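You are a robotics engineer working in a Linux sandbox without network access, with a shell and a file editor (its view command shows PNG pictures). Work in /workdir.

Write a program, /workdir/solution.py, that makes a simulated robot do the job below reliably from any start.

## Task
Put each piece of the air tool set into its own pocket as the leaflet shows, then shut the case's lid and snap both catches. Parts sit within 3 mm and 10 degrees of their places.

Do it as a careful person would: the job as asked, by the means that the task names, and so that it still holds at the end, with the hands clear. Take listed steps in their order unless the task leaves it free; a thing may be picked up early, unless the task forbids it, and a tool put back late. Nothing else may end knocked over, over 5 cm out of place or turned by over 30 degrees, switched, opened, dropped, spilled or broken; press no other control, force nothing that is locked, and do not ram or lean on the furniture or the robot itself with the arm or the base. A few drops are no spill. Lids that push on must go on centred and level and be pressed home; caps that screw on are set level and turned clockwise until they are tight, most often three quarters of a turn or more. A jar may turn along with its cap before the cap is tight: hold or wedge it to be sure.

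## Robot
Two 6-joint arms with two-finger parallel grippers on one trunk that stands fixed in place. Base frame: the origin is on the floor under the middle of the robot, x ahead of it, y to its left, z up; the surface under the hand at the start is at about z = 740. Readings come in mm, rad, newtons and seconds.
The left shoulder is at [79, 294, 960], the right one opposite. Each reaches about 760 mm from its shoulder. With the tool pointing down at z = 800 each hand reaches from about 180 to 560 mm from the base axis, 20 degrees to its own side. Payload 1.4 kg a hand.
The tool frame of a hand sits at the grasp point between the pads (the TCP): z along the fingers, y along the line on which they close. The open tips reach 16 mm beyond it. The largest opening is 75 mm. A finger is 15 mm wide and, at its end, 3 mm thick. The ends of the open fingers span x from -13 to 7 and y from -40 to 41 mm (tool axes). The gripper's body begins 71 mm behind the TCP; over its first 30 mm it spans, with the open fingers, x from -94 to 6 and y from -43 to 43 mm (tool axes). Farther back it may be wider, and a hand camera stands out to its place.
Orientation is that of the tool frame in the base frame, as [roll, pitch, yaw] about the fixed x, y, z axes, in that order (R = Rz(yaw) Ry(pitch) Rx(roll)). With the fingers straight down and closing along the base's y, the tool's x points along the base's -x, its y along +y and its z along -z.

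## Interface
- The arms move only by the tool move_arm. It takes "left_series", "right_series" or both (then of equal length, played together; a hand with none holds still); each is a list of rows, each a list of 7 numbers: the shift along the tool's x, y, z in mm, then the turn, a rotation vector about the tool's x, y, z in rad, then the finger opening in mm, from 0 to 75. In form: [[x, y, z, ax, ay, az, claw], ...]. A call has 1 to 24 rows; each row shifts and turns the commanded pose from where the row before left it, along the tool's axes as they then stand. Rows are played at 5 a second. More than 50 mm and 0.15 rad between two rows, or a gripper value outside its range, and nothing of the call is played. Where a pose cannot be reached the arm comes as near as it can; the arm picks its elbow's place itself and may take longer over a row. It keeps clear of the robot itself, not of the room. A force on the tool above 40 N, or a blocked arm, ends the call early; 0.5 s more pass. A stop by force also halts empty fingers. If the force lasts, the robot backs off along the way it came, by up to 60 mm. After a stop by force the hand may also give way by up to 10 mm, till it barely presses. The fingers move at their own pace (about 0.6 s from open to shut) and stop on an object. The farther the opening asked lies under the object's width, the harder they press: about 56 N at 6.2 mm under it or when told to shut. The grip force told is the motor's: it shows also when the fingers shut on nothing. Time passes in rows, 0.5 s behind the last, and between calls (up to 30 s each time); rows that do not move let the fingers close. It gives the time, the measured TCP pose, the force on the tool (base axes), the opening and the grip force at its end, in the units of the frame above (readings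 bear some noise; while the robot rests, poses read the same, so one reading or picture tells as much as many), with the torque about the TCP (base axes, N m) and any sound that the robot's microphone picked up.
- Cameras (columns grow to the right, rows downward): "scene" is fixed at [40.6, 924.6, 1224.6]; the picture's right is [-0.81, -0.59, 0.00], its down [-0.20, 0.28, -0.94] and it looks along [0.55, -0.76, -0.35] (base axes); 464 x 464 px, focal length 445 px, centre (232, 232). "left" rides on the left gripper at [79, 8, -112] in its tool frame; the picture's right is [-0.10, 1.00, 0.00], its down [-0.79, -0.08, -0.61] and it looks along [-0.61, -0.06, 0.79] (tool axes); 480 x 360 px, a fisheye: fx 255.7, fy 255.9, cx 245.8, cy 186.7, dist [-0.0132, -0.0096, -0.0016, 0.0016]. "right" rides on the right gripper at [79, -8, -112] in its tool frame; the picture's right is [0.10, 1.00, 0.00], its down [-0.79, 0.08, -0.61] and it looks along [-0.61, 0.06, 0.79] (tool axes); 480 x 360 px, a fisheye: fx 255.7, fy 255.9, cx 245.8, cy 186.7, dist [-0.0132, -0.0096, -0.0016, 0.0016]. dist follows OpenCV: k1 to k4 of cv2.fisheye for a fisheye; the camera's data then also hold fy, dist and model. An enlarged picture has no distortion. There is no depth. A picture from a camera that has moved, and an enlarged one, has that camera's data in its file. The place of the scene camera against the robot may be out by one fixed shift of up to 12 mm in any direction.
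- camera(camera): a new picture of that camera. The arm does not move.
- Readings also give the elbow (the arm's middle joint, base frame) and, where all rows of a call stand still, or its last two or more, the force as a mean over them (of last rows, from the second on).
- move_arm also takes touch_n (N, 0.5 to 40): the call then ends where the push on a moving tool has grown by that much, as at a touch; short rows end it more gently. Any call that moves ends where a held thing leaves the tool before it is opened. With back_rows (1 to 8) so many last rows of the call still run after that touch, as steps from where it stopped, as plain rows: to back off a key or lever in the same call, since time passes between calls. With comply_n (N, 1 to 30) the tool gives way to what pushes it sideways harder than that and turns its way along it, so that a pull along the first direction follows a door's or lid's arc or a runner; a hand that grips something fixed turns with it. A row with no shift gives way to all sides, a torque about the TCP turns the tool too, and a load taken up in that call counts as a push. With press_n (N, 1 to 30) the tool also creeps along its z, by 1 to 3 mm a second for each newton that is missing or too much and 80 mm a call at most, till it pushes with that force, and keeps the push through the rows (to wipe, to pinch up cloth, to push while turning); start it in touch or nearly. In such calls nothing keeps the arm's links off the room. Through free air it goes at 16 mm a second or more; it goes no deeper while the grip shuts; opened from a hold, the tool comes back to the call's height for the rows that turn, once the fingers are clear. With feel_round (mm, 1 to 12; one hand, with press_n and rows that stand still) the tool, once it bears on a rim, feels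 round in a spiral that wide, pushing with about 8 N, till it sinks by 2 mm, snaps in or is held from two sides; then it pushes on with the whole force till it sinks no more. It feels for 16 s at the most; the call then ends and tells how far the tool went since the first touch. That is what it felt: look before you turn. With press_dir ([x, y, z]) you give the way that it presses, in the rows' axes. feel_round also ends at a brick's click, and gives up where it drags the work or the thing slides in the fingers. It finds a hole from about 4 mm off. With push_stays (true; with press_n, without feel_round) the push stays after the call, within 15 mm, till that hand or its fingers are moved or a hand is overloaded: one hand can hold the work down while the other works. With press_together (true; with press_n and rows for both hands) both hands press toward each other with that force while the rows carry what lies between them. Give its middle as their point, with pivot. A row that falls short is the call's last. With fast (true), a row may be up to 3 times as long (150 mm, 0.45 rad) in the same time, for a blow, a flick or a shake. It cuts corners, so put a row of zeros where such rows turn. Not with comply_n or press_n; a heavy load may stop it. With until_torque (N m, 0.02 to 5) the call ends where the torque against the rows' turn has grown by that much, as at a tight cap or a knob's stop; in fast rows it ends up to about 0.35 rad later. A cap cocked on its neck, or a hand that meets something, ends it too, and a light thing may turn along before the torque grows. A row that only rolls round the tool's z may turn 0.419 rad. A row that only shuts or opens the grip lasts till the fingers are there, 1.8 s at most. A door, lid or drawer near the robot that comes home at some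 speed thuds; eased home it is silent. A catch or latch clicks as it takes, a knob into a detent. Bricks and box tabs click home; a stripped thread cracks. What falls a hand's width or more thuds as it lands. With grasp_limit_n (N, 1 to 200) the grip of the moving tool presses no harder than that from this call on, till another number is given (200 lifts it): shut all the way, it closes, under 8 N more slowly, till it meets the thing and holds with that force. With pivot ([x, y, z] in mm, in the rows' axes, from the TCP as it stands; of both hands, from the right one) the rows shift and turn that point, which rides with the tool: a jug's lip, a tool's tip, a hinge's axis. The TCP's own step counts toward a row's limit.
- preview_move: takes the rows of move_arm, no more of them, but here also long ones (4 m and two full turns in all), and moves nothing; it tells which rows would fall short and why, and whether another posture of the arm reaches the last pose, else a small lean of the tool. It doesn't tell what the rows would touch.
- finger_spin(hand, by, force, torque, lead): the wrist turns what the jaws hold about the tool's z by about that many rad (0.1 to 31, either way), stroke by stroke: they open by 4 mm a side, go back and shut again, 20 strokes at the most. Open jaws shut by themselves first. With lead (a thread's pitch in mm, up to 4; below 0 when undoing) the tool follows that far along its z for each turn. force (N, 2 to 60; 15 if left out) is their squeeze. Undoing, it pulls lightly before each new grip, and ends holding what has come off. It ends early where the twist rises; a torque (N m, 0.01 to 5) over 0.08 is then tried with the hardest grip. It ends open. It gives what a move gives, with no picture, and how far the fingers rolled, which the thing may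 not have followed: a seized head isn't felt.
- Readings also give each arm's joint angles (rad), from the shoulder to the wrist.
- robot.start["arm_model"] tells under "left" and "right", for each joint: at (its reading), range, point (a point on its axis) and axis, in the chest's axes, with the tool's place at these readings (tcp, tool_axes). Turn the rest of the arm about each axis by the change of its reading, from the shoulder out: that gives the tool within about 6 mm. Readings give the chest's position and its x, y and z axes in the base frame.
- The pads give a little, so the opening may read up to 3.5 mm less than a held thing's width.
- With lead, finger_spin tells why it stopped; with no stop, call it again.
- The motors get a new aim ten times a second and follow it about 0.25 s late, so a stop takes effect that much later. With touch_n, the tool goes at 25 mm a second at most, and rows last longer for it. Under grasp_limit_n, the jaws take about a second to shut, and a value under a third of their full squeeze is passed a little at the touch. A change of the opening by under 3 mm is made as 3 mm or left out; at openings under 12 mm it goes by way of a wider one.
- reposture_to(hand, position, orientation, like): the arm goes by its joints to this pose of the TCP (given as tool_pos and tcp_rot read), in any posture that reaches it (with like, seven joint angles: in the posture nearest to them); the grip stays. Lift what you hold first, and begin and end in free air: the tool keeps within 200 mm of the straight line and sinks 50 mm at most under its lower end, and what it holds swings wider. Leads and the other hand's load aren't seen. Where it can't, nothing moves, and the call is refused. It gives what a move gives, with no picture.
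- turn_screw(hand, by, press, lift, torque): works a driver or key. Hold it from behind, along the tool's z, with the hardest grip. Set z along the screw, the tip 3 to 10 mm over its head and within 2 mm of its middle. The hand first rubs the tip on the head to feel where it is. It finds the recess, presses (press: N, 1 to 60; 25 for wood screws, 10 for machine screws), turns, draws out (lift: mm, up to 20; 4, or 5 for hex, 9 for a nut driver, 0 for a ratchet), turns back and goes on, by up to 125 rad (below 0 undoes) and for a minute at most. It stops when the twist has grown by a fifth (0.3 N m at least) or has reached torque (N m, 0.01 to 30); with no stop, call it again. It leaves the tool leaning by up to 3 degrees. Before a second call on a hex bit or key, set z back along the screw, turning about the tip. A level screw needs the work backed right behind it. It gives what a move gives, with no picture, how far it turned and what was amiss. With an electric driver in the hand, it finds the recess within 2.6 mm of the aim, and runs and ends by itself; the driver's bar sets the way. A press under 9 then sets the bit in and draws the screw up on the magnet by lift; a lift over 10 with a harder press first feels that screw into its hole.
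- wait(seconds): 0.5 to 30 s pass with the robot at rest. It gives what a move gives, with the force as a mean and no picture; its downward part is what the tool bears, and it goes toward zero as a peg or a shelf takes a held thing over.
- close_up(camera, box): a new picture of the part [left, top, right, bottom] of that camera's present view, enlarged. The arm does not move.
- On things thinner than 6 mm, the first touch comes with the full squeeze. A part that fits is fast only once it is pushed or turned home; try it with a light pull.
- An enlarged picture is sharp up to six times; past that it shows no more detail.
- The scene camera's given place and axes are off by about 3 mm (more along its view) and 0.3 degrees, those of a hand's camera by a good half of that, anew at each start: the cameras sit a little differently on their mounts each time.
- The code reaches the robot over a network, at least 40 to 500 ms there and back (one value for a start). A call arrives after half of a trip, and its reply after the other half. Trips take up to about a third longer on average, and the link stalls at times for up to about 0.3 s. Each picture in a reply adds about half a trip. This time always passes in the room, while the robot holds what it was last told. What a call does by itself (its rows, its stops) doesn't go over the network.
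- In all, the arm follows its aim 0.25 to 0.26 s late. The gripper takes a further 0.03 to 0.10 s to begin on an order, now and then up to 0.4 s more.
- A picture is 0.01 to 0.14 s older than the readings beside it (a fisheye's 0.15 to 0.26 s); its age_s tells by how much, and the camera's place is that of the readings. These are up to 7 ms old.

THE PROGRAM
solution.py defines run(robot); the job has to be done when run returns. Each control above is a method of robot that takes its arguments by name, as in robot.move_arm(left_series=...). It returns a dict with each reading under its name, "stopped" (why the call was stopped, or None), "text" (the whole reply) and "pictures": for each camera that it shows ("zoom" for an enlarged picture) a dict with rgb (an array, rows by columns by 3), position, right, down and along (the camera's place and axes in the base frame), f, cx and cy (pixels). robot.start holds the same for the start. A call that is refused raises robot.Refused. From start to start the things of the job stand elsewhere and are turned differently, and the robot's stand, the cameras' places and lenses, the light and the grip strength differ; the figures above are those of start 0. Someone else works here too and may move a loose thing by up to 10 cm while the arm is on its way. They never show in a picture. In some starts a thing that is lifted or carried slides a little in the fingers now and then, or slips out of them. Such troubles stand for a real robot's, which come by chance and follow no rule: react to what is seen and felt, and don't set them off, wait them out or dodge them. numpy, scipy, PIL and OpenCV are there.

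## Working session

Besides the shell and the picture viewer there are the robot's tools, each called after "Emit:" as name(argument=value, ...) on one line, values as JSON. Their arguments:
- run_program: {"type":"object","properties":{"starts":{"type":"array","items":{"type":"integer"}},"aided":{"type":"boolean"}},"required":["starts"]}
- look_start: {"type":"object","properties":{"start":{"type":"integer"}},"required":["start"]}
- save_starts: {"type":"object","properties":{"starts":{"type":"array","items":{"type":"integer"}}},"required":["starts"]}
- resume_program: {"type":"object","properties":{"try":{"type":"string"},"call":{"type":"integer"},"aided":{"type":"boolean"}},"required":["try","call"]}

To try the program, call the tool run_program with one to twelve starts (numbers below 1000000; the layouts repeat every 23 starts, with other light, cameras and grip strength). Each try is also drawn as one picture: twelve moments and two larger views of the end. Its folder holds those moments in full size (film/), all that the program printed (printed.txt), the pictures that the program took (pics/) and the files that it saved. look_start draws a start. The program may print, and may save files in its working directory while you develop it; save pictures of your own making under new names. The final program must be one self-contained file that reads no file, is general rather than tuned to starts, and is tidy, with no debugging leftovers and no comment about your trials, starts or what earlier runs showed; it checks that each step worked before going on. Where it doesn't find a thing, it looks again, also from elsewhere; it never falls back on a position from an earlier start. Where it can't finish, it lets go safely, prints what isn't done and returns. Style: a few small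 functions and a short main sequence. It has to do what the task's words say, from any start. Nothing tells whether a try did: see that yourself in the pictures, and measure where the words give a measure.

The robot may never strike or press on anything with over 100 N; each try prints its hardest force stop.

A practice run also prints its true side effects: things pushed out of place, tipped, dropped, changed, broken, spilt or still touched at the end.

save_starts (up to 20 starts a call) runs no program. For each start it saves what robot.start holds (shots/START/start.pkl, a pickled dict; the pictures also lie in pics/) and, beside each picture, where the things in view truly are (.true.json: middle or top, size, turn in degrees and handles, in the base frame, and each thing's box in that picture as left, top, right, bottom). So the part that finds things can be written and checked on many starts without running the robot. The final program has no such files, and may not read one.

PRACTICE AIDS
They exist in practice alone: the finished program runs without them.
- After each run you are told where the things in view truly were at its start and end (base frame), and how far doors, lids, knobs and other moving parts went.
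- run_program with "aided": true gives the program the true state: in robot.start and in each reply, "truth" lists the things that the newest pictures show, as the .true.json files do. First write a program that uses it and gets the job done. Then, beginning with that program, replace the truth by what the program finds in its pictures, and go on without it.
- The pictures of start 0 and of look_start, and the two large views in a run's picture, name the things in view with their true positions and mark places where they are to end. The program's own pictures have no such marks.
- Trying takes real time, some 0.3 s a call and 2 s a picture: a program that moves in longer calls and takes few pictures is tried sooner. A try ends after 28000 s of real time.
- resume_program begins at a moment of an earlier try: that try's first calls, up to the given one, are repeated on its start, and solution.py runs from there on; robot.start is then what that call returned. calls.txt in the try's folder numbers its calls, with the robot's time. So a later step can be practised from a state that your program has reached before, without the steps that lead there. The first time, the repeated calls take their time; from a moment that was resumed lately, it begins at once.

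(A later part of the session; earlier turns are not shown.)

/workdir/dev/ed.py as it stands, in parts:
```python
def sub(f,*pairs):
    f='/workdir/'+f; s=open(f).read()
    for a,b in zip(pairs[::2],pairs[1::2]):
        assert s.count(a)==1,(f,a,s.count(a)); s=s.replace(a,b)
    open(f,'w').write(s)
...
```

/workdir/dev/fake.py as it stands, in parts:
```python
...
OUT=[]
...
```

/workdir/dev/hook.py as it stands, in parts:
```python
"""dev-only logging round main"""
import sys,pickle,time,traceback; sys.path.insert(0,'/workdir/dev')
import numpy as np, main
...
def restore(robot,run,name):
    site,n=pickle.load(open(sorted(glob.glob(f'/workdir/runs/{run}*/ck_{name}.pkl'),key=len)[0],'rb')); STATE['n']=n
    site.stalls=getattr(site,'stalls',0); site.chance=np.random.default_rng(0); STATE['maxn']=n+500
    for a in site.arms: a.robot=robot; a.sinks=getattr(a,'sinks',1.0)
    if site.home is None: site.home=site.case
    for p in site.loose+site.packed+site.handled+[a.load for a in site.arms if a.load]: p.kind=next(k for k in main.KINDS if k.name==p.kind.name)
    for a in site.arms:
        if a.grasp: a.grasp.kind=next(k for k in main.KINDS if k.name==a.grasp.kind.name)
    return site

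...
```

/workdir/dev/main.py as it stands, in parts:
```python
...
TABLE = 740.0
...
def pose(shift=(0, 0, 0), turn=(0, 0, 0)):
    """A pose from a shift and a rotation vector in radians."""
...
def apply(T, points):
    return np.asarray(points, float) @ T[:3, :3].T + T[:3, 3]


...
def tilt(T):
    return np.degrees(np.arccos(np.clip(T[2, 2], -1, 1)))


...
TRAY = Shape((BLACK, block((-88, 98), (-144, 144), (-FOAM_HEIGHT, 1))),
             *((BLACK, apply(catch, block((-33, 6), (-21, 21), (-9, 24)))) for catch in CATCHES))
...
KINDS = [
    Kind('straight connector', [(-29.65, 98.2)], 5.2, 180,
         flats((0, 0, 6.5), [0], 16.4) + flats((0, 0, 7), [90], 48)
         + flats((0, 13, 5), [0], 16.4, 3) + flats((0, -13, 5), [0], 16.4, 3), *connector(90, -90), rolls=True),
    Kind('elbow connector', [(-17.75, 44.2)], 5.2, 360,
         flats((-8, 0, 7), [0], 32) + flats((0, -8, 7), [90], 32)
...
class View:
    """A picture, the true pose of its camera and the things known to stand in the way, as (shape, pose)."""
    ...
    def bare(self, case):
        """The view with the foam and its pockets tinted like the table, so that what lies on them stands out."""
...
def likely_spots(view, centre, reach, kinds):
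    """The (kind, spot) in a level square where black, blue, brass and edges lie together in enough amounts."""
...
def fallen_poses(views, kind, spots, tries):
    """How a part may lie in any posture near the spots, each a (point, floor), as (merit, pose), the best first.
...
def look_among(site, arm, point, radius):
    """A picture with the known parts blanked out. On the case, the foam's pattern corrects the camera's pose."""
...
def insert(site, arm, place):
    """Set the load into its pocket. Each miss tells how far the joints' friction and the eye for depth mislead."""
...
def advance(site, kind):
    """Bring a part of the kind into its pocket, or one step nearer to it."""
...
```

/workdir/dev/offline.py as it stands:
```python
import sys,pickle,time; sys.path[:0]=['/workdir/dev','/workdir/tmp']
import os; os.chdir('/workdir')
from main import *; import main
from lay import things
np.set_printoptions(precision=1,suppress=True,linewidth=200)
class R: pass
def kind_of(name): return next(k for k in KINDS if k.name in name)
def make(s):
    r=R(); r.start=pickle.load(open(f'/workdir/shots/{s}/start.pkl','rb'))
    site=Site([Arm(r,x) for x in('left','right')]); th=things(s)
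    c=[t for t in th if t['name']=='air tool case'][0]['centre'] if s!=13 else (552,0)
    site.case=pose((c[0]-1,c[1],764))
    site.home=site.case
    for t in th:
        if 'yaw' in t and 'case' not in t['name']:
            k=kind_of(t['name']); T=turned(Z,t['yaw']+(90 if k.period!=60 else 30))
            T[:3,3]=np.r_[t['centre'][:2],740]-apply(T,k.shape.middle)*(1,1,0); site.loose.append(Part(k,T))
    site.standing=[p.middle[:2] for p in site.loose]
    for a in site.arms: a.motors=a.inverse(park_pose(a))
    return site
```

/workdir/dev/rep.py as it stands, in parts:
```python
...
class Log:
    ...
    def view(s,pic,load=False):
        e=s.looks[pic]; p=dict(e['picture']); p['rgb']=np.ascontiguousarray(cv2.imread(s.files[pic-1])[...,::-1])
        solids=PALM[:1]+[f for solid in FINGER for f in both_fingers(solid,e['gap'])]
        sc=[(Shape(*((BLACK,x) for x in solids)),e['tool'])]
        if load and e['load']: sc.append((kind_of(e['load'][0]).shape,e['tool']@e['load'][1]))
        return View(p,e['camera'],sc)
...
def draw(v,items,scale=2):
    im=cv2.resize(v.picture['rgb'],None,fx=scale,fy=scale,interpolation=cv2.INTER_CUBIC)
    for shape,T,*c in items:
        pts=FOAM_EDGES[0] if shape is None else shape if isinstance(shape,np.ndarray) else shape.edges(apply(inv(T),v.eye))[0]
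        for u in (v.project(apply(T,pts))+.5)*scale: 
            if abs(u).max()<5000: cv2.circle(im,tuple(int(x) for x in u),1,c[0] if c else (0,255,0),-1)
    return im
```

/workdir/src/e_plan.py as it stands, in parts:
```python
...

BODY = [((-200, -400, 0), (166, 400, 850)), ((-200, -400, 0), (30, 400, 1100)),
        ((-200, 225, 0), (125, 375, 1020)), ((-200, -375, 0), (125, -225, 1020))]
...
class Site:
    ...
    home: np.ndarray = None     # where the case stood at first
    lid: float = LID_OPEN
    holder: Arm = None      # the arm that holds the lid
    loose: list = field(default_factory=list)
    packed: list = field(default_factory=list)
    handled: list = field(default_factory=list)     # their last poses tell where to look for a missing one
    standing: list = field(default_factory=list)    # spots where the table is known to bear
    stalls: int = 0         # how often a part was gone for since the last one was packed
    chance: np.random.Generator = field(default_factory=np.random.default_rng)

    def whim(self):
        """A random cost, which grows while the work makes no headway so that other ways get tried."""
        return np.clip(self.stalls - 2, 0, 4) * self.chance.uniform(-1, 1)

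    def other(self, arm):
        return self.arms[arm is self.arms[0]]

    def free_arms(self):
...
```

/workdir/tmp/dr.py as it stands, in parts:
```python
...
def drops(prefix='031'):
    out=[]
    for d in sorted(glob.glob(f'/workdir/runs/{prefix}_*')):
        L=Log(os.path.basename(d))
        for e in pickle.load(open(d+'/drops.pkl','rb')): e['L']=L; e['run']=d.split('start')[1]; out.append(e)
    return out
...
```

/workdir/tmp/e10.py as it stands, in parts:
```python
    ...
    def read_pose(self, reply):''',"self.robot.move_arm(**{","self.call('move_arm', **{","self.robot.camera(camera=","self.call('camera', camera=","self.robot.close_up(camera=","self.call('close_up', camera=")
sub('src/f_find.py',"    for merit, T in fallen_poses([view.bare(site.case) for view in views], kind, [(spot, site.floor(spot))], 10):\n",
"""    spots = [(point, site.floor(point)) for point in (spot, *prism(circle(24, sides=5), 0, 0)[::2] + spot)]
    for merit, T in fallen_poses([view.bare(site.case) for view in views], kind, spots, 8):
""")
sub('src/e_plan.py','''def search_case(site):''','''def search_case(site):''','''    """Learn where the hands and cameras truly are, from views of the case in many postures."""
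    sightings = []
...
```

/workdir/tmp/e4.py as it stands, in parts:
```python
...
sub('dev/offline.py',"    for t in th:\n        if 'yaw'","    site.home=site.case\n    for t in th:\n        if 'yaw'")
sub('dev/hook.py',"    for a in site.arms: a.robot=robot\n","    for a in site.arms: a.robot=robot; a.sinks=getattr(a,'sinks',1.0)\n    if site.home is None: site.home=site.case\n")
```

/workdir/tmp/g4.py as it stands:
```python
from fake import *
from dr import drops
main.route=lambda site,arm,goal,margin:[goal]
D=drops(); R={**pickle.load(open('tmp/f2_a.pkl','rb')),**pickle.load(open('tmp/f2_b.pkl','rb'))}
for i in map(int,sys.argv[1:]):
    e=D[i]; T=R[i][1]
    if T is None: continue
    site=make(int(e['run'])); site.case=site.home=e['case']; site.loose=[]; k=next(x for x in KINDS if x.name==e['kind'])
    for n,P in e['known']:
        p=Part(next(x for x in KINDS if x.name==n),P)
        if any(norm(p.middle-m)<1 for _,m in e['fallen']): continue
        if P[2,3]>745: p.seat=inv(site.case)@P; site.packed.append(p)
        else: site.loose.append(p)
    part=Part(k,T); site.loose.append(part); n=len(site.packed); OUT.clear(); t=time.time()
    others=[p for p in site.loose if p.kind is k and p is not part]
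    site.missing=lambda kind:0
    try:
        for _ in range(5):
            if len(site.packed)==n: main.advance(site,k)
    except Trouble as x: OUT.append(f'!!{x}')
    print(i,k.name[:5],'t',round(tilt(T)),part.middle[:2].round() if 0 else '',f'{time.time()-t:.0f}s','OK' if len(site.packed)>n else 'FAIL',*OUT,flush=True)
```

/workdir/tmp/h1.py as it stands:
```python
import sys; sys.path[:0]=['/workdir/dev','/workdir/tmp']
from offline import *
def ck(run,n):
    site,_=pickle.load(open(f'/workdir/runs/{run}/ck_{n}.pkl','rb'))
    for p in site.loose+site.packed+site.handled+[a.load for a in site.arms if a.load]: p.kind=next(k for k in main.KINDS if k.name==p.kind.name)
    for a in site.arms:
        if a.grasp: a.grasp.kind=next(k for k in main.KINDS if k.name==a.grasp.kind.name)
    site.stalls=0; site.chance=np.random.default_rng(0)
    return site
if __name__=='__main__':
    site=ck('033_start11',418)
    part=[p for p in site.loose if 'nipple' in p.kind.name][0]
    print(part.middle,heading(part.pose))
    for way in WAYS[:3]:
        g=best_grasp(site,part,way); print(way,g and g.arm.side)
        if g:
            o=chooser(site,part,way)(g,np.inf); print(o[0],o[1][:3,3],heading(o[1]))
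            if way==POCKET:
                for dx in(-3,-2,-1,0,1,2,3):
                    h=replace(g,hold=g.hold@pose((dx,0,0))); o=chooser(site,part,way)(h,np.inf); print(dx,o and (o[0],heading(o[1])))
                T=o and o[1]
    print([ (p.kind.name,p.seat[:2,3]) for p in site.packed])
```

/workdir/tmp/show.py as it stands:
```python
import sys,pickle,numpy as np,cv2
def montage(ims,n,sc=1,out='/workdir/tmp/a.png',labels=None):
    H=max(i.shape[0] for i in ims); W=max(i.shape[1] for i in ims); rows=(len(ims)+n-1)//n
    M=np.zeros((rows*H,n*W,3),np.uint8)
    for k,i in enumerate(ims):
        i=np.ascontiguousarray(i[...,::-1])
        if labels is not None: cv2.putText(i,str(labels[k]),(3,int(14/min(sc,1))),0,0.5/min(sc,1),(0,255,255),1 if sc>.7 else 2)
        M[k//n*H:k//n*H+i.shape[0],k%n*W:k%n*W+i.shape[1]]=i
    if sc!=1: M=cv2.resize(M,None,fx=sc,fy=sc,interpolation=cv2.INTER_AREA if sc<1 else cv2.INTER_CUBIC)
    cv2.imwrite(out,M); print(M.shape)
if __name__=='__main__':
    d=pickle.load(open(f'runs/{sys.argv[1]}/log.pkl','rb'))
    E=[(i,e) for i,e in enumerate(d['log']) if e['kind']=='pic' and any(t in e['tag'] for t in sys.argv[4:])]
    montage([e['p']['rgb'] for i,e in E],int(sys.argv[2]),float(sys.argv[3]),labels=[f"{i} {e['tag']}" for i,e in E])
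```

```bash
cd /workdir && export OMP_NUM_THREADS=1 OPENBLAS_NUM_THREADS=1 && cat > tmp/e1.py <<'E'
import sys; sys.path.insert(0,'/workdir/dev')
from ed import *
sub('src/e_plan.py','''    chance: np.random.Generator = field(default_factory=np.random.default_rng)
''','','self.chance.uniform(-1, 1)','CHANCE.uniform(-1, 1)','''BODY = [''','''CHANCE = np.random.default_rng(0)
BODY = [''')
sub('dev/hook.py',"site.chance=np.random.default_rng(0); ","")
sub('tmp/h1.py',"; site.chance=np.random.default_rng(0)","")
E
./py tmp/e1.py && python3 build.py; cat > tmp/h3.py <<'E'
from fake import *
from h1 import ck
main.route=lambda site,arm,goal,margin:[goal]
for n in map(int,sys.argv[2:]):
    site=ck(sys.argv[1],n); k=KINDS[7]; OUT.clear(); t=time.time(); m=len(site.packed)
    p=[p for p in site.loose if p.kind is k]
    if not p: continue
    print(n,p[0].middle,round(tilt(p[0].pose)),'stem',p[0].pose[:3,0].round(2).tolist(),end=' ')
    try:
        for _ in range(6):
            if len(site.packed)==m: main.advance(site,k)
    except Trouble as x: OUT.append(f'!!{x}')
    print(f'{time.time()-t:.0f}s','OK' if len(site.packed)>m else 'FAIL',*OUT,flush=True)
E
(./py tmp/h3.py 033_start3 453 470 485 500 533 548 612 > tmp/o1.txt 2>&1 & ./py tmp/g4.py $(seq 0 47) > tmp/o2.txt 2>&1; wait); cat tmp/o1.txt tmp/o2.txt
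```

```text
1898 lines
453 [ 380.  -160.   762.6] 124 stem [0.92, -0.05, 0.38] 7s OK dia:l-50>(293,261 t30 p44) dia:r-37
470 [ 394.7 -413.4  762.7] 92 stem [-0.76, -0.51, 0.42] 3s OK dia:r15>(423,-473 t30 p-47) dia:r0
485 [ 393.8 -415.7  762. ] 92 stem [-0.76, -0.49, 0.42] 3s OK dia:r15>(423,-473 t30 p-47) dia:r0
500 [ 302.1 -413.9  762.1] 92 stem [-0.42, -0.8, 0.43] 4s OK dia:r15>(378,-473 t30 p-47) dia:r0
533 [ 302.1 -412.5  762.1] 93 stem [-0.42, -0.8, 0.43] 3s OK dia:r15>(378,-473 t30 p-48) dia:r0
548 [ 302.9 -413.2  762. ] 93 stem [-0.42, -0.8, 0.43] 3s OK dia:r15>(378,-473 t30 p-48) dia:r0
612 [ 303.3 -413.6  762.3] 93 stem [-0.41, -0.8, 0.43] 3s OK dia:r15>(378,-473 t30 p-48) dia:r0
0 strai t 0  0s OK str:l0
1 tee c t 0  0s OK tee:l-15
2 steel t 90  2s OK ste:r-44>(309,-360 p46) ste:r0
3 steel t 90  25s OK ste:r0>(534,-229 t90) ste:r-53>(534,-470 p37) ste:r-15
4 tape  t 0  1s OK tap:r-15
5 dial  t 1  0s OK dia:r-15
6 hex r t 90  15s OK hex:r-28>(301,-263 t90) hex:l-44>(309,250 p46) hex:r0
8 quick t 90  2s OK qui:r-50>(309,-305 p40) qui:r0
9 quick t 90  2s OK qui:r-50>(309,-305 p40) qui:r0
10 strai t 0  0s OK str:l0
11 tee c t 1  0s OK tee:l-15
12 tire  t 0  0s OK tir:l0
13 blow  t 0  1s OK blo:l0>(496,382) blo:l-15
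14 steel t 90  2s OK ste:r-44>(293,-305 p46) ste:r-15
15 steel t 90  1s OK ste:r-44>(428,-305 p46) ste:r-15
16 tape  t 0  0s OK tap:r-15
17 hex r t 0  0s OK hex:r-15
18 quick t 90  2s OK qui:r-50>(293,-195 p40) qui:r0
19 strai t 3  0s OK str:l-15
21 blow  t 0  14s OK blo:l-15>(495,327) blo:l-15
22 steel t 91  2s OK ste:r-53>(337,-305 p38) ste:r-37
23 steel t 93  1s FAIL
25 hex r t 0  0s OK hex:r-15
26 strai t 1  0s OK str:l0
27 tee c t 0  0s OK tee:l-15
28 blow  t 24  0s OK blo:l-15
29 steel t 90  2s OK ste:l-44>(280,305 p46) ste:r-37
30 steel t 34  0s OK ste:r0
31 tape  t 0  0s OK tap:r-15
32 dial  t 0  1s OK dia:r-15
33 quick t 180  8s OK qui:r-54>(291,-286 t90 p35) qui:r-50>(280,-305 p40) qui:r-15
34 quick t 90  3s OK qui:r-15>(482,-360 t90) qui:r-50>(460,-360 p40) qui:r0
35 elbow t 0  0s OK elb:r-50
36 tire  t 0  0s OK tir:l0
37 steel t 0  0s OK ste:r-15
38 dial  t 180  6s OK dia:r-50>(509,-262 t90 p40) dia:r15>(553,-254 t30 p-45) dia:r-15
39 hex r t 0  0s OK hex:r0
40 hex r t 90  19s OK hex:r0>(407,-318 t90) hex:l-53>(280,305 p37) hex:l0
41 strai t 0  0s OK str:l0
42 tee c t 0  0s OK tee:l-15
43 steel t 90  1s OK ste:r-44>(474,-360 p46) ste:r-44
44 steel t 90  42s OK ste:r-15>(519,-271 t90) ste:l-44>(294,250 p46) ste:l0
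45 dial  t 0  4s OK dia:r-28>(520,-365) dia:r-28
46 hex r t 0  0s OK hex:r0
47 quick t 90  3s OK qui:r-50>(294,-195 p40) qui:r-15
```

```bash
cd /workdir && X="case met" W=260 ./n 033_start17 0 2000 | grep -v -e "load pic" -e "again pic" | awk '/FORCED DROP steel/{f=1} f' | head -40; cat tmp/f2.py tmp/g3.py tmp/dr.py dev/rep.py
```

```text
[275] FORCED DROP steel nipple [ 312.6 -152.6 844. ]
[275] >> Setback: the steel nipple was let go.
[278] RELOCATE pic 122 right met 0.98 [404.2 14.3] 2.27
[284] JUDGE pic 125 steel nipple [ 312.6 -152.6 748. ] False [(0.3, 52), (0.3, 90)] loose [] TRUE [258.0, -215.0, 748.0] 90
[286] SUSPECTS pic 126 steel nipple [ 312.6 -152.6 748. ] [(1.37, 137), (1.24, 133), (1.14, 41)] [array([387.2, -99.6, 774.5]), array([387.4, -62.8, 773.5]), array([ 339.1, -105.7, 783.3])]
[292] JUDGE pic 129 steel nipple [387.2 -99.6 774.5] False [(0.77, 132), (0.66, 49), (0.62, 48)] loose [] TRUE [258.0, -215.0, 748.0] 90
[298] JUDGE pic 132 steel nipple [387.4 -62.8 773.5] False [(0.62, 142), (0.61, 42), (0.56, 23)] loose [] TRUE [258.0, -215.0, 748.0] 90
[304] JUDGE pic 135 steel nipple [ 339.1 -105.7 783.3] False [(0.93, 131), (0.91, 132), (0.88, 129)] loose [] TRUE [258.0, -215.0, 748.0] 90
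[306] SUSPECTS pic 136 steel nipple [ 300. -180. 750.] [(1.28, 139), (1.22, 135), (1.09, 139)] [array([ 343.4, -103.1, 773.6]), array([ 389.7, -104.3, 775.5]), array([343.2, -65.9, 775.5])]
[312] JUDGE pic 139 steel nipple [ 343.4 -103.1 773.6] False [(0.97, 131), (0.96, 131), (0.92, 131)] loose [] TRUE [258.0, -215.0, 748.0] 90
[318] JUDGE pic 142 steel nipple [ 389.7 -104.3 775.5] False [(0.79, 131), (0.74, 134), (0.72, 137)] loose [] TRUE [258.0, -215.0, 748.0] 90
[324] JUDGE pic 145 steel nipple [343.2 -65.9 775.5] False [(0.62, 156), (0.59, 50), (0.59, 42)] loose [] TRUE [258.0, -215.0, 748.0] 90
[328] SUSPECTS pic 146 steel nipple [300. 0. 750.] [(1.2, 137), (1.2, 136), (1.17, 130)] [array([340.8, -93.7, 775.3]), array([386. , -94. , 775.5]), array([336.3, 70.8, 775.4])]
[335] JUDGE pic 149 steel nipple [340.8 -93.7 775.3] False [(0.89, 133), (0.68, 50), (0.57, 41)] loose [] TRUE [258.0, -215.0, 748.0] 90
[341] JUDGE pic 152 steel nipple [386. -94. 775.5] False [(0.93, 132), (0.67, 49), (0.59, 50)] loose [] TRUE [258.0, -215.0, 748.0] 90
[348] JUDGE pic 155 steel nipple [336.3 70.8 775.4] False [(0.79, 96), (0.78, 161), (0.77, 82)] loose [] TRUE [258.0, -215.0, 748.0] 90
[352] SUSPECTS pic 156 steel nipple [ 480. -180. 750.] [(0.99, 32), (0.99, 32), (0.93, 22)] [array([ 351.1, -113.1, 783.5]), array([ 393.6, -109.2, 783.4]), array([394.5, -73. , 783.3])]
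[358] JUDGE pic 159 steel nipple [ 351.1 -113.1 783.5] False [(0.91, 130), (0.9, 132), (0.85, 131)] loose [] TRUE [258.0, -215.0, 748.0] 90
[364] JUDGE pic 162 steel nipple [ 393.6 -109.2 783.4] False [(0.89, 131), (0.83, 133), (0.7, 139)] loose [] TRUE [258.0, -215.0, 748.0] 90
[370] JUDGE pic 165 steel nipple [394.5 -73. 783.3] False [(0.75, 140), (0.65, 147), (0.62, 43)] loose [] TRUE [258.0, -215.0, 748.0] 90
[372] SUSPECTS pic 166 steel nipple [ 300. -360. 750.] [(1.07, 2), (0.93, 47), (0.92, 136)] [array([ 418. , -380.7, 760.6]), array([ 291.2, -432.1, 745.6]), array([ 327.5, -291.8, 758.9])]
[378] JUDGE pic 169 steel nipple [ 418. -380.7 760.6] False [(0.76, 6), (0.76, 6), (0.75, 6)] loose [] TRUE [405.0, -393.0, 760.0] 0
[384] JUDGE pic 172 steel nipple [ 291.2 -432.1 745.6] False [(0.64, 3), (0.63, 4), (0.63, 3)] loose [] TRUE [405.0, -393.0, 760.0] 0
[390] JUDGE pic 175 steel nipple [ 327.5 -291.8 758.9] False [(0.55, 36), (0.53, 105), (0.51, 32)] loose [] TRUE [324.0, -298.0, 760.0] 0
[393] SUSPECTS pic 176 steel nipple [480. 0. 750.] [(1.03, 143), (0.99, 11), (0.93, 1)] [array([392.8, -90. , 774.9]), array([383.4, 43.4, 783.1]), array([411.5, 56.7, 782.5])]
[400] JUDGE pic 179 steel nipple [392.8 -90. 774.9] False [(0.85, 133), (0.64, 47), (0.58, 38)] loose [] TRUE [258.0, -215.0, 748.0] 90
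[407] JUDGE pic 182 steel nipple [383.4 43.4 783.1] False [(0.81, 34), (0.78, 38), (0.77, 14)] loose [] TRUE [258.0, -215.0, 748.0] 90
[413] JUDGE pic 185 steel nipple [411.5 56.7 782.5] False [(0.74, 36), (0.72, 34), (0.72, 25)] loose [] TRUE [258.0, -215.0, 748.0] 90
[416] SUSPECTS pic 186 steel nipple [ 480. -360. 750.] [(1.11, 14), (0.5, 74)] [array([ 418.4, -380.9, 761. ])]
[422] JUDGE pic 189 steel nipple [ 418.4 -380.9 761. ] False [(0.8, 6), (0.8, 5), (0.8, 6)] loose [] TRUE [405.0, -393.0, 760.0] 0
[448] SURVEY pic 207 (-150,) {} missing [('steel nipple', 1)]
[450] RELOCATE pic 208 right met 0.99 [403.5 14.5] 2.20
[453] SWING right 108.00 15 gap 49.80
[459] SWING right 15 108.00 gap 49.80
[491] SURVEY pic 228 (100,) {} missing [('steel nipple', 1)]
[493] SUSPECTS pic 229 steel nipple [ 300. -540. 750.] [(0.76, 40), (0.49, 98), (0.44, 99)] []
[495] SUSPECTS pic 230 steel nipple [ 300. -360. 750.] [(1.01, 42), (0.83, 20), (0.79, 138)] [array([ 326.5, -295. , 757.9])]
[501] JUDGE pic 233 steel nipple [ 326.5 -295. 757.9] False [(0.58, 8), (0.56, 16), (0.56, 16)] loose [] TRUE [324.0, -298.0, 760.0] 0
[503] SUSPECTS pic 234 steel nipple [ 300. -180. 750.] [(1.3, 137), (1.13, 138), (1.11, 40)] [array([ 388.7, -104.6, 774.5]), array([389.7, -65.6, 774.1]), array([ 336.9, -108.5, 783.4])]
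[509] JUDGE pic 237 steel nipple [ 388.7 -104.6 774.5] False [(0.94, 130), (0.85, 131), (0.84, 131)] loose [] TRUE [258.0, -215.0, 748.0] 90
from dr import *
import time
D=drops()
class FakeArm:
    def __init__(s,v): s.v=v
    def look(s,*a): return s.v
def site_of(e):
    site=Site([],case=e['case'])
    for n,T in e['known']:
        p=Part(kind_of(n),T)
        if T[2,3]>745: p.seat=inv(site.case)@T; site.packed.append(p)
        else: site.loose.append(p)
    return site
_fp=main.fallen_poses; LAST={}
def fp(*a): LAST['F']=r=_fp(*a); return r
main.fallen_poses=fp
def raymiss(v,p,P): return norm(np.cross(unit(p-v.eye),P-v.eye))
if __name__=='__main__':
  R={}
  for i in map(int,sys.argv[2:]):
    e=D[i]; k=kind_of(e['kind']); t=time.time(); site=site_of(e)
    pic,aim,rad=e['pics'][0]; v=look_among(site,FakeArm(e['L'].view(pic)),aim,rad)
    S=main.suspects(site,v,k,aim,rad); m0=[round(f[0],2) for f in LAST['F'][:1]]
    S2=[f'{raymiss(v,s,e["P"]):.0f}' for s in S]; t1=time.time()-t
    good=[s for s in S if raymiss(v,s,e['P'])<32]; spot=good[0] if good else e['P']
    views=[look_among(site,FakeArm(e['L'].view(e['pics'][j][0])),spot,0) for j in (2,1,3)]
    LAST['F']=[]; n=len(site.loose); r=main.judge(site,views,k,spot)
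    p=site.loose[-1] if len(site.loose)>n else None; F=LAST['F']
    other=next((f for f in F if abs(tilt(f[1])-tilt(F[0][1]))>40),None)
    print(i,k.name[:5],'t',e['truth']['tilt'],'z',round(e['P'][2]-740),'|',m0,S2,f'{t1:.0f}s |',r,'SEATED' if r and not p else '',f'{F[0][0]:.2f} t{tilt(F[0][1]):.0f} z{apply(F[0][1],k.shape.middle)[2]-740:.0f}' if F else '',f'> t{tilt(p.pose):.0f} z{p.middle[2]-740:.0f} d{norm((p.middle-e["P"])[:2]):.0f}' if p else '',f'alt {other[0]:.2f}' if other else '',f'{time.time()-t-t1:.0f}s',flush=True)
    R[i]=(F[:3],p and p.pose,[v.camera for v in views])
    pickle.dump(R,open(f'/workdir/tmp/f2_{sys.argv[1]}.pkl','wb'))
"""false positives: judge for kinds that are not there"""
from f2 import *
rng=np.random.default_rng(int(sys.argv[1]))
for i in map(int,sys.argv[2:]):
    e=D[i]; site=site_of(e); k0=kind_of(e['kind']); V=[look_among(site,FakeArm(e['L'].view(e['pics'][j][0])),e['P'],0) for j in (2,1,3)]; o=[]
    for k in KINDS:
        if k is k0 or k.radius>50: continue
        F=main.fallen_poses([v.bare(site.case) for v in V],k,[(e['P'],site.floor(e['P']))],4); o.append(f"{k.name[:3]} {F[0][0] if F else 0:.2f}")
    s=[]
    for k in KINDS:
        for seat in site.free_seats(k):
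            p=Part(k,site.case@seat,seat)
            if norm(p.middle-e['P'])<45: s.append(f"{k.name[:3]}{'*'*(k is k0)} "+'/'.join(f'{shows_seated(v,p,site.case):.2f}' for v in V))
    print(i,k0.name[:5],*o,'|',*s,flush=True)
from rep import *
def drops(prefix='031'):
    out=[]
    for d in sorted(glob.glob(f'/workdir/runs/{prefix}_*')):
        L=Log(os.path.basename(d))
        for e in pickle.load(open(d+'/drops.pkl','rb')): e['L']=L; e['run']=d.split('start')[1]; out.append(e)
    return out
if __name__=='__main__':
    D=drops()
    for k in KINDS:
        print(k.name,' | '.join(f"{i}:h{e['at'][2]-740:.0f} m{norm((e['P']-e['at'])[:2]):.0f} t{e['truth']['tilt']}"+(f" z{e['truth']['foot_top_z'][0]-740:.0f}" if e['truth']['foot_top_z'][0]>741 else '') for i,e in enumerate(D) if e['kind']==k.name))
    ims=[cv2.resize(e['L'].view(e['pics'][1][0]).picture['rgb'],(230,230)) for e in D if e['truth']['foot_top_z'][0]>741 or e['truth']['tilt']>20 and 'n' not in e['kind'][-7:]][:18]
    montage(ims,6)
"""replay helpers: L=Log('018'); v=L.view(pic)"""
import sys,glob,pickle,os; sys.path[:0]=['/workdir/dev','/workdir/tmp']
from main import *; import main
from show import montage
np.set_printoptions(precision=1,suppress=True,linewidth=200)
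def kind_of(name): return next(k for k in KINDS if name in k.name or k.name in name)
def tw(T): t=twist(T); return np.r_[t[:3],np.degrees(t[3:])]
class Log:
    def __init__(s,run):
        s.dir=sorted(glob.glob(f'/workdir/runs/{run}*'),key=len)[0]; s.log=pickle.load(open(s.dir+'/log.pkl','rb'))
        s.files=sorted((f for f in glob.glob(s.dir+'/pics/*.png') if not os.path.basename(f).startswith('000')),key=lambda f:int(os.path.basename(f).split('_')[0]))
        n=int(open(s.dir+'/notes.txt').read().split()[-1]); s.files=s.files[len(s.files)-n:]
        s.looks={e['pic']:e for e in s.log if e['kind']=='look'}
    def view(s,pic,load=False):
        e=s.looks[pic]; p=dict(e['picture']); p['rgb']=np.ascontiguousarray(cv2.imread(s.files[pic-1])[...,::-1])
        solids=PALM[:1]+[f for solid in FINGER for f in both_fingers(solid,e['gap'])]
        sc=[(Shape(*((BLACK,x) for x in solids)),e['tool'])]
        if load and e['load']: sc.append((kind_of(e['load'][0]).shape,e['tool']@e['load'][1]))
        return View(p,e['camera'],sc)
    def fits(s,pic): return [e for e in s.log if e['kind']=='fit' and e['pic']==pic]
def draw(v,items,scale=2):
    im=cv2.resize(v.picture['rgb'],None,fx=scale,fy=scale,interpolation=cv2.INTER_CUBIC)
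    for shape,T,*c in items:
        pts=FOAM_EDGES[0] if shape is None else shape if isinstance(shape,np.ndarray) else shape.edges(apply(inv(T),v.eye))[0]
        for u in (v.project(apply(T,pts))+.5)*scale: 
            if abs(u).max()<5000: cv2.circle(im,tuple(int(x) for x in u),1,c[0] if c else (0,255,0),-1)
    return im
```

```bash
cd /workdir && export OMP_NUM_THREADS=1 OPENBLAS_NUM_THREADS=1 && cat > tmp/h4.py <<'E'
from rep import *
from h1 import ck
L=Log('033_start17'); site=ck('033_start17',278); k=KINDS[5]
class FakeArm:
    def __init__(s,v): s.v=v
    def look(s,*a): return s.v
ims=[]
for pic,c in((126,(312.6,-152.6,748)),(136,(300,-180,750))):
    c=np.array(c); v=look_among(site,FakeArm(L.view(pic)),c,140); b=v.bare(site.case)
    table=View(v.picture,v.camera,v.screens+[(TRAY,site.case)])
    spots=[(s,TABLE) for _,s in likely_spots(table,np.array([*c[:2],TABLE+10]),130,[k])]; print([s[0][:2] for s in spots])
    F=fallen_poses([b],k,spots,2); print([(round(m,2),apply(T,k.shape.middle),round(tilt(T))) for m,T in F[:5]])
    ims+=[draw(v,[(k.shape,T) for m,T in F[:1]],1),np.clip(b.rgb,0,255).astype(np.uint8)]
montage(ims,2)
E
cat tmp/show.py; ./py tmp/h4.py
```

```text
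import sys,pickle,numpy as np,cv2
def montage(ims,n,sc=1,out='/workdir/tmp/a.png',labels=None):
    H=max(i.shape[0] for i in ims); W=max(i.shape[1] for i in ims); rows=(len(ims)+n-1)//n
    M=np.zeros((rows*H,n*W,3),np.uint8)
    for k,i in enumerate(ims):
        i=np.ascontiguousarray(i[...,::-1])
        if labels is not None: cv2.putText(i,str(labels[k]),(3,int(14/min(sc,1))),0,0.5/min(sc,1),(0,255,255),1 if sc>.7 else 2)
        M[k//n*H:k//n*H+i.shape[0],k%n*W:k%n*W+i.shape[1]]=i
    if sc!=1: M=cv2.resize(M,None,fx=sc,fy=sc,interpolation=cv2.INTER_AREA if sc<1 else cv2.INTER_CUBIC)
    cv2.imwrite(out,M); print(M.shape)
if __name__=='__main__':
    d=pickle.load(open(f'runs/{sys.argv[1]}/log.pkl','rb'))
    E=[(i,e) for i,e in enumerate(d['log']) if e['kind']=='pic' and any(t in e['tag'] for t in sys.argv[4:])]
    montage([e['p']['rgb'] for i,e in E],int(sys.argv[2]),float(sys.argv[3]),labels=[f"{i} {e['tag']}" for i,e in E])
[array([ 182.6, -165.6]), array([251.6, -66.6]), array([ 266.6, -204.6]), array([314.6, -24.6]), array([ 332.6, -282.6]), array([ 332.6, -219.6]), array([ 338.6, -135.6]), array([ 413.6, -135.6])]
[(np.float32(0.89), array([ 265.3, -205.7,  748.2]), 119), (np.float32(0.81), array([253.2, -55.9, 761.2]), 6), (np.float32(0.76), array([ 266.8, -201.8,  759.5]), 31), (np.float32(0.73), array([ 330.3, -283.3,  758.6]), 24), (np.float32(0.69), array([ 367.3, -132.3,  757.2]), 89)]
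[array([ 170., -184.]), array([248., -52.]), array([ 266., -208.]), array([ 329., -283.]), array([ 335., -226.]), array([ 338., -136.]), array([ 380., -136.])]
[(np.float32(0.99), array([255.1, -55.2, 742.9]), 139), (np.float32(0.88), array([ 267.1, -205.4,  748.3]), 99), (np.float32(0.86), array([252.9, -56.5, 761.2]), 1), (np.float32(0.86), array([ 328.2, -285.4,  757.6]), 35), (np.float32(0.82), array([ 265.1, -203.6,  758.3]), 27)]
(960, 960, 3)
```

View /workdir/tmp/a.png

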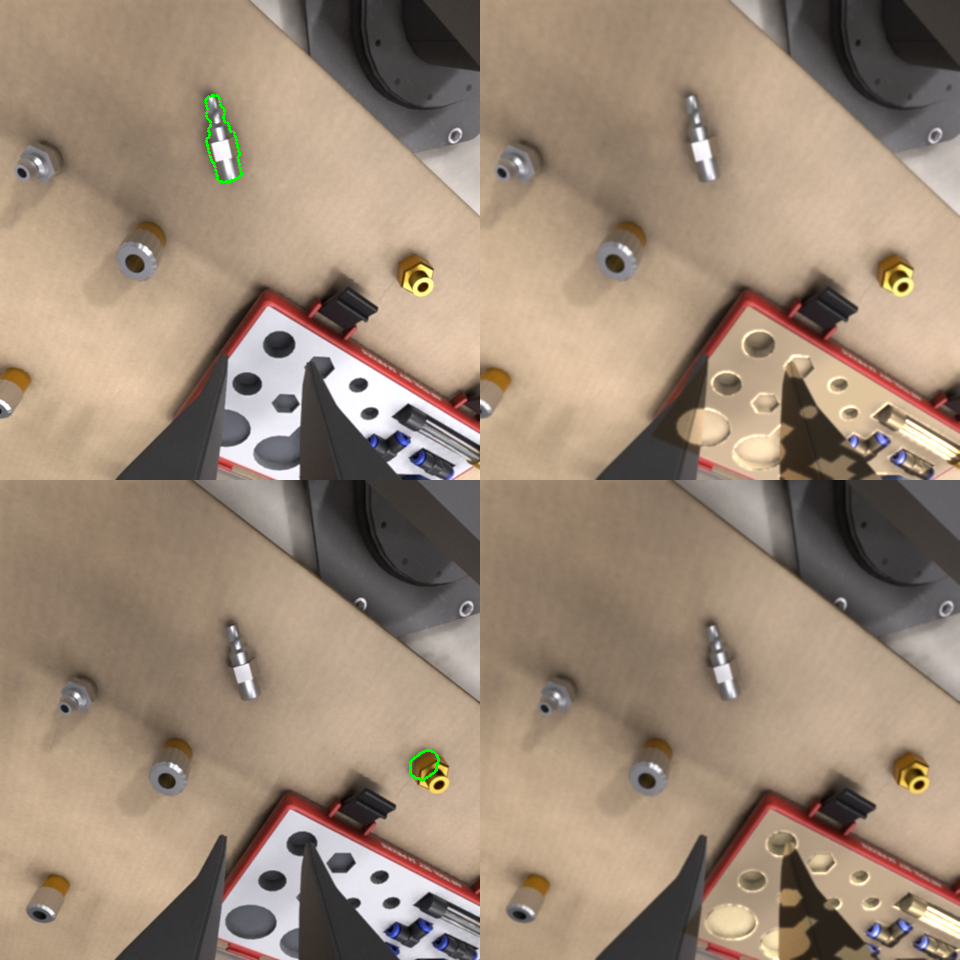

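```bash
cd /workdir && export OMP_NUM_THREADS=1 OPENBLAS_NUM_THREADS=1 && cat > tmp/h5.py <<'E'
from dr import *
D=drops(); R={**pickle.load(open('tmp/f2_a.pkl','rb')),**pickle.load(open('tmp/f2_b.pkl','rb'))}
for k in KINDS:
    print(k.name,[f"{i}:{R[i][0][0][0]:.2f} t{D[i]['truth']['tilt']}{'C' if D[i]['truth']['foot_top_z'][0]>741 else ''}" for i in sorted(R) if D[i]['kind']==k.name and R[i][0]])
E
./py tmp/h5.py; grep -h "JUDGE" runs/03[23]*/notes.txt | grep True | cut -c1-110; X="case met" W=230 ./n 033_start17 500 2000 | grep -v -e "load pic" -e "again pic" -e "False" -e SUSP | head -30
```

```text
straight connector ['0:1.66 t93', '10:1.55 t86', '19:1.40 t64C', '26:1.50 t0C', '41:1.56 t0']
elbow connector ['35:1.35 t0C']
tee connector ['1:1.68 t180', '11:1.54 t0C', '27:1.65 t0', '42:1.54 t0']
tire chuck ['12:1.56 t71', '36:1.50 t6']
blow gun ['13:1.25 t0', '21:1.51 t0', '28:1.44 t23']
steel nipple ['2:1.23 t90', '3:1.16 t90', '14:1.25 t90', '15:1.19 t90', '22:1.07 t92C', '23:1.04 t81C', '29:1.31 t90', '30:1.03 t33C', '37:1.24 t0', '43:1.23 t90', '44:1.06 t90']
tape roll ['4:1.82 t0', '16:1.78 t180', '31:1.63 t0']
dial gauge ['5:1.41 t0C', '32:1.75 t0', '38:1.78 t180', '45:1.68 t0']
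hex reducer ['6:1.69 t90', '7:1.28 t0', '17:1.68 t0', '25:1.78 t0', '39:1.76 t0', '40:1.85 t90', '46:1.75 t0']
quick coupler ['8:1.48 t90', '9:1.37 t90', '18:1.42 t90', '33:1.42 t180', '34:1.33 t90', '47:1.45 t90']
[105] JUDGE pic 52 elbow connector [450.1 355.4 748. ] True [(1.66, 1), (1.66, 1), (0.94, 5)] loose [] TRUE [4
[186] JUDGE pic 80 blow gun [603.8 157.9 748. ] True [(1.61, 1), (1.61, 1), (1.61, 1)] loose [] TRUE [622.0, 1
[304] JUDGE pic 123 steel nipple [ 424.1 -181.9  782.2] True [(1.16, 2), (1.15, 2), (1.15, 2)] loose [(array([
[360] JUDGE pic 144 tape roll [ 477.6 -191.5  772. ] True [(1.7, 132), (1.7, 132), (1.7, 132)] loose [(array([
[425] JUDGE pic 165 dial gauge [ 408.2 -313.4  748. ] True [(1.7, 2), (1.41, 179), (1.39, 2)] loose [] TRUE [4
[472] JUDGE pic 182 hex reducer [ 576.1 -467.5  748. ] True [(1.79, 2), (1.79, 2), (1.78, 2)] loose [] TRUE [6
[575] JUDGE pic 229 steel nipple [428.5 -94.7 772. ] True  loose [] TRUE [430.0, -84.0, 774.0] 0
[150] JUDGE pic 73 tee connector [496.3 501.8 748. ] True [(1.71, 1), (1.67, 1), (1.66, 1)] loose [] TRUE [514
[211] JUDGE pic 94 blow gun [510.6 416.2 748. ] True [(1.48, 1), (1.48, 1), (1.45, 1)] loose [] TRUE [519.0, 3
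[342] JUDGE pic 149 steel nipple [ 439.7 -232.4  748.8] True [(1.14, 90), (1.14, 90), (0.83, 86)] loose [(arra
[143] JUDGE pic 69 tire chuck [405.6 449.5 750.5] True [(1.51, 1), (1.49, 1), (1.48, 0)] loose [] TRUE [426.0,
[161] JUDGE pic 76 tire chuck [414.7 213.3 748. ] True [(1.49, 0), (1.49, 0), (1.48, 0)] loose [] TRUE [435.0,
[222] JUDGE pic 93 blow gun [440.2 240.7 748. ] True [(1.52, 3), (1.51, 3), (1.46, 3)] loose [] TRUE [450.0, 2
[717] JUDGE pic 334 steel nipple [336.9 -73.8 782.4] True [(0.97, 134), (0.75, 134), (0.63, 44)] loose [(array
[759] JUDGE pic 355 steel nipple [ 339.5 -109.   783.4] True [(0.98, 129), (0.91, 131), (0.87, 131)] loose [(a
[1069] JUDGE pic 509 steel nipple [ 393.5 -108.7  784.1] True [(0.99, 131), (0.94, 131), (0.94, 131)] loose [(
[1364] JUDGE pic 654 steel nipple [ 393.7 -108.3  783.5] True [(0.97, 131), (0.93, 133), (0.91, 131)] loose [(
[1600] JUDGE pic 771 steel nipple [ 337.8 -109.   783.3] True [(0.97, 131), (0.92, 131), (0.73, 52)] loose [(a
[113] JUDGE pic 56 elbow connector [380.2 -27.9 770.8] True [(1.48, 0), (1.48, 0), (1.48, 0)] loose [(array([3
[191] JUDGE pic 83 blow gun [553.3 415.1 748. ] True [(1.54, 1), (1.54, 1), (1.54, 1)] loose [] TRUE [555.0, 4
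[285] JUDGE pic 127 steel nipple [ 411.3 -302.6  748. ] True [(1.06, 92), (1.06, 92), (0.71, 72)] loose [(arra
[407] JUDGE pic 165 tape roll [502.9 -87.7 772. ] True [(1.61, 2), (1.61, 2), (1.61, 2)] loose [(array([ 510.3
[453] JUDGE pic 183 dial gauge [ 398.9 -155.9  751.3] True [(1.65, 124), (1.64, 124), (1.64, 124)] loose [(arr
[669] >> Setback: the right hand finds no place to look from.
[671] RELOCATE pic 311 right met 0.99 [402.9 13.8] 2.24
[717] JUDGE pic 334 steel nipple [336.9 -73.8 782.4] True [(0.97, 134), (0.75, 134), (0.63, 44)] loose [(array([402. , -96.2, 758.2]), 134)] TRUE [258.0, -215.0, 748.0] 90
[759] JUDGE pic 355 steel nipple [ 339.5 -109. 783.4] True [(0.98, 129), (0.91, 131), (0.87, 131)] loose [(array([399.9, -95. , 757.6]), 129)] TRUE [258.0, -215.0, 748.0] 90
[759] >> Setback: the steel nipple cannot be brought to its pocket.
[761] RELOCATE pic 356 right met 0.99 [403.3 14.4] 2.34
[910] SURVEY pic 433 (-150,) {} missing [('steel nipple', 1)]
[912] RELOCATE pic 434 right met 0.98 [403.4 14.8] 2.25
[915] SWING right 108.00 15 gap 49.80
[921] SWING right 15 108.00 gap 49.80
[953] SURVEY pic 454 (100,) {} missing [('steel nipple', 1)]
[1069] JUDGE pic 509 steel nipple [ 393.5 -108.7 784.1] True [(0.99, 131), (0.94, 131), (0.94, 131)] loose [(array([401.1, -97. , 756.8]), 131)] TRUE [258.0, -215.0, 748.0] 90
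[1069] >> Setback: the steel nipple cannot be brought to its pocket.
[1071] RELOCATE pic 510 right met 0.99 [403.7 14.3] 2.32
[1218] SURVEY pic 584 (-150,) {} missing [('steel nipple', 1)]
[1220] RELOCATE pic 585 right met 0.98 [403.2 14.5] 2.29
[1223] SWING right 108.00 15 gap 49.80
[1229] SWING right 15 108.00 gap 49.80
[1261] SURVEY pic 605 (100,) {} missing [('steel nipple', 1)]
[1364] JUDGE pic 654 steel nipple [ 393.7 -108.3 783.5] True [(0.97, 131), (0.93, 133), (0.91, 131)] loose [(array([401. , -97.3, 756.3]), 131)] TRUE [258.0, -215.0, 748.0] 90
[1364] >> Setback: the steel nipple cannot be brought to its pocket.
[1366] RELOCATE pic 655 right met 0.99 [403.8 14.4] 2.45
[1521] SURVEY pic 732 (-150,) {} missing [('steel nipple', 1)]
[1523] RELOCATE pic 733 right met 0.98 [403.8 14.6] 2.34
[1526] SWING right 108.00 15 gap 49.60
[1532] SWING right 15 108.00 gap 49.80
[1564] SURVEY pic 753 (100,) {} missing [('steel nipple', 1)]
[1600] JUDGE pic 771 steel nipple [ 337.8 -109. 783.3] True [(0.97, 131), (0.92, 131), (0.73, 52)] loose [(array([355.2, -98. , 756. ]), 131)] TRUE [258.0, -215.0, 748.0] 90
[1600] >> Setback: the steel nipple cannot be brought to its pocket.
[1602] RELOCATE pic 772 right met 0.99 [403.5 14.3] 2.44
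```

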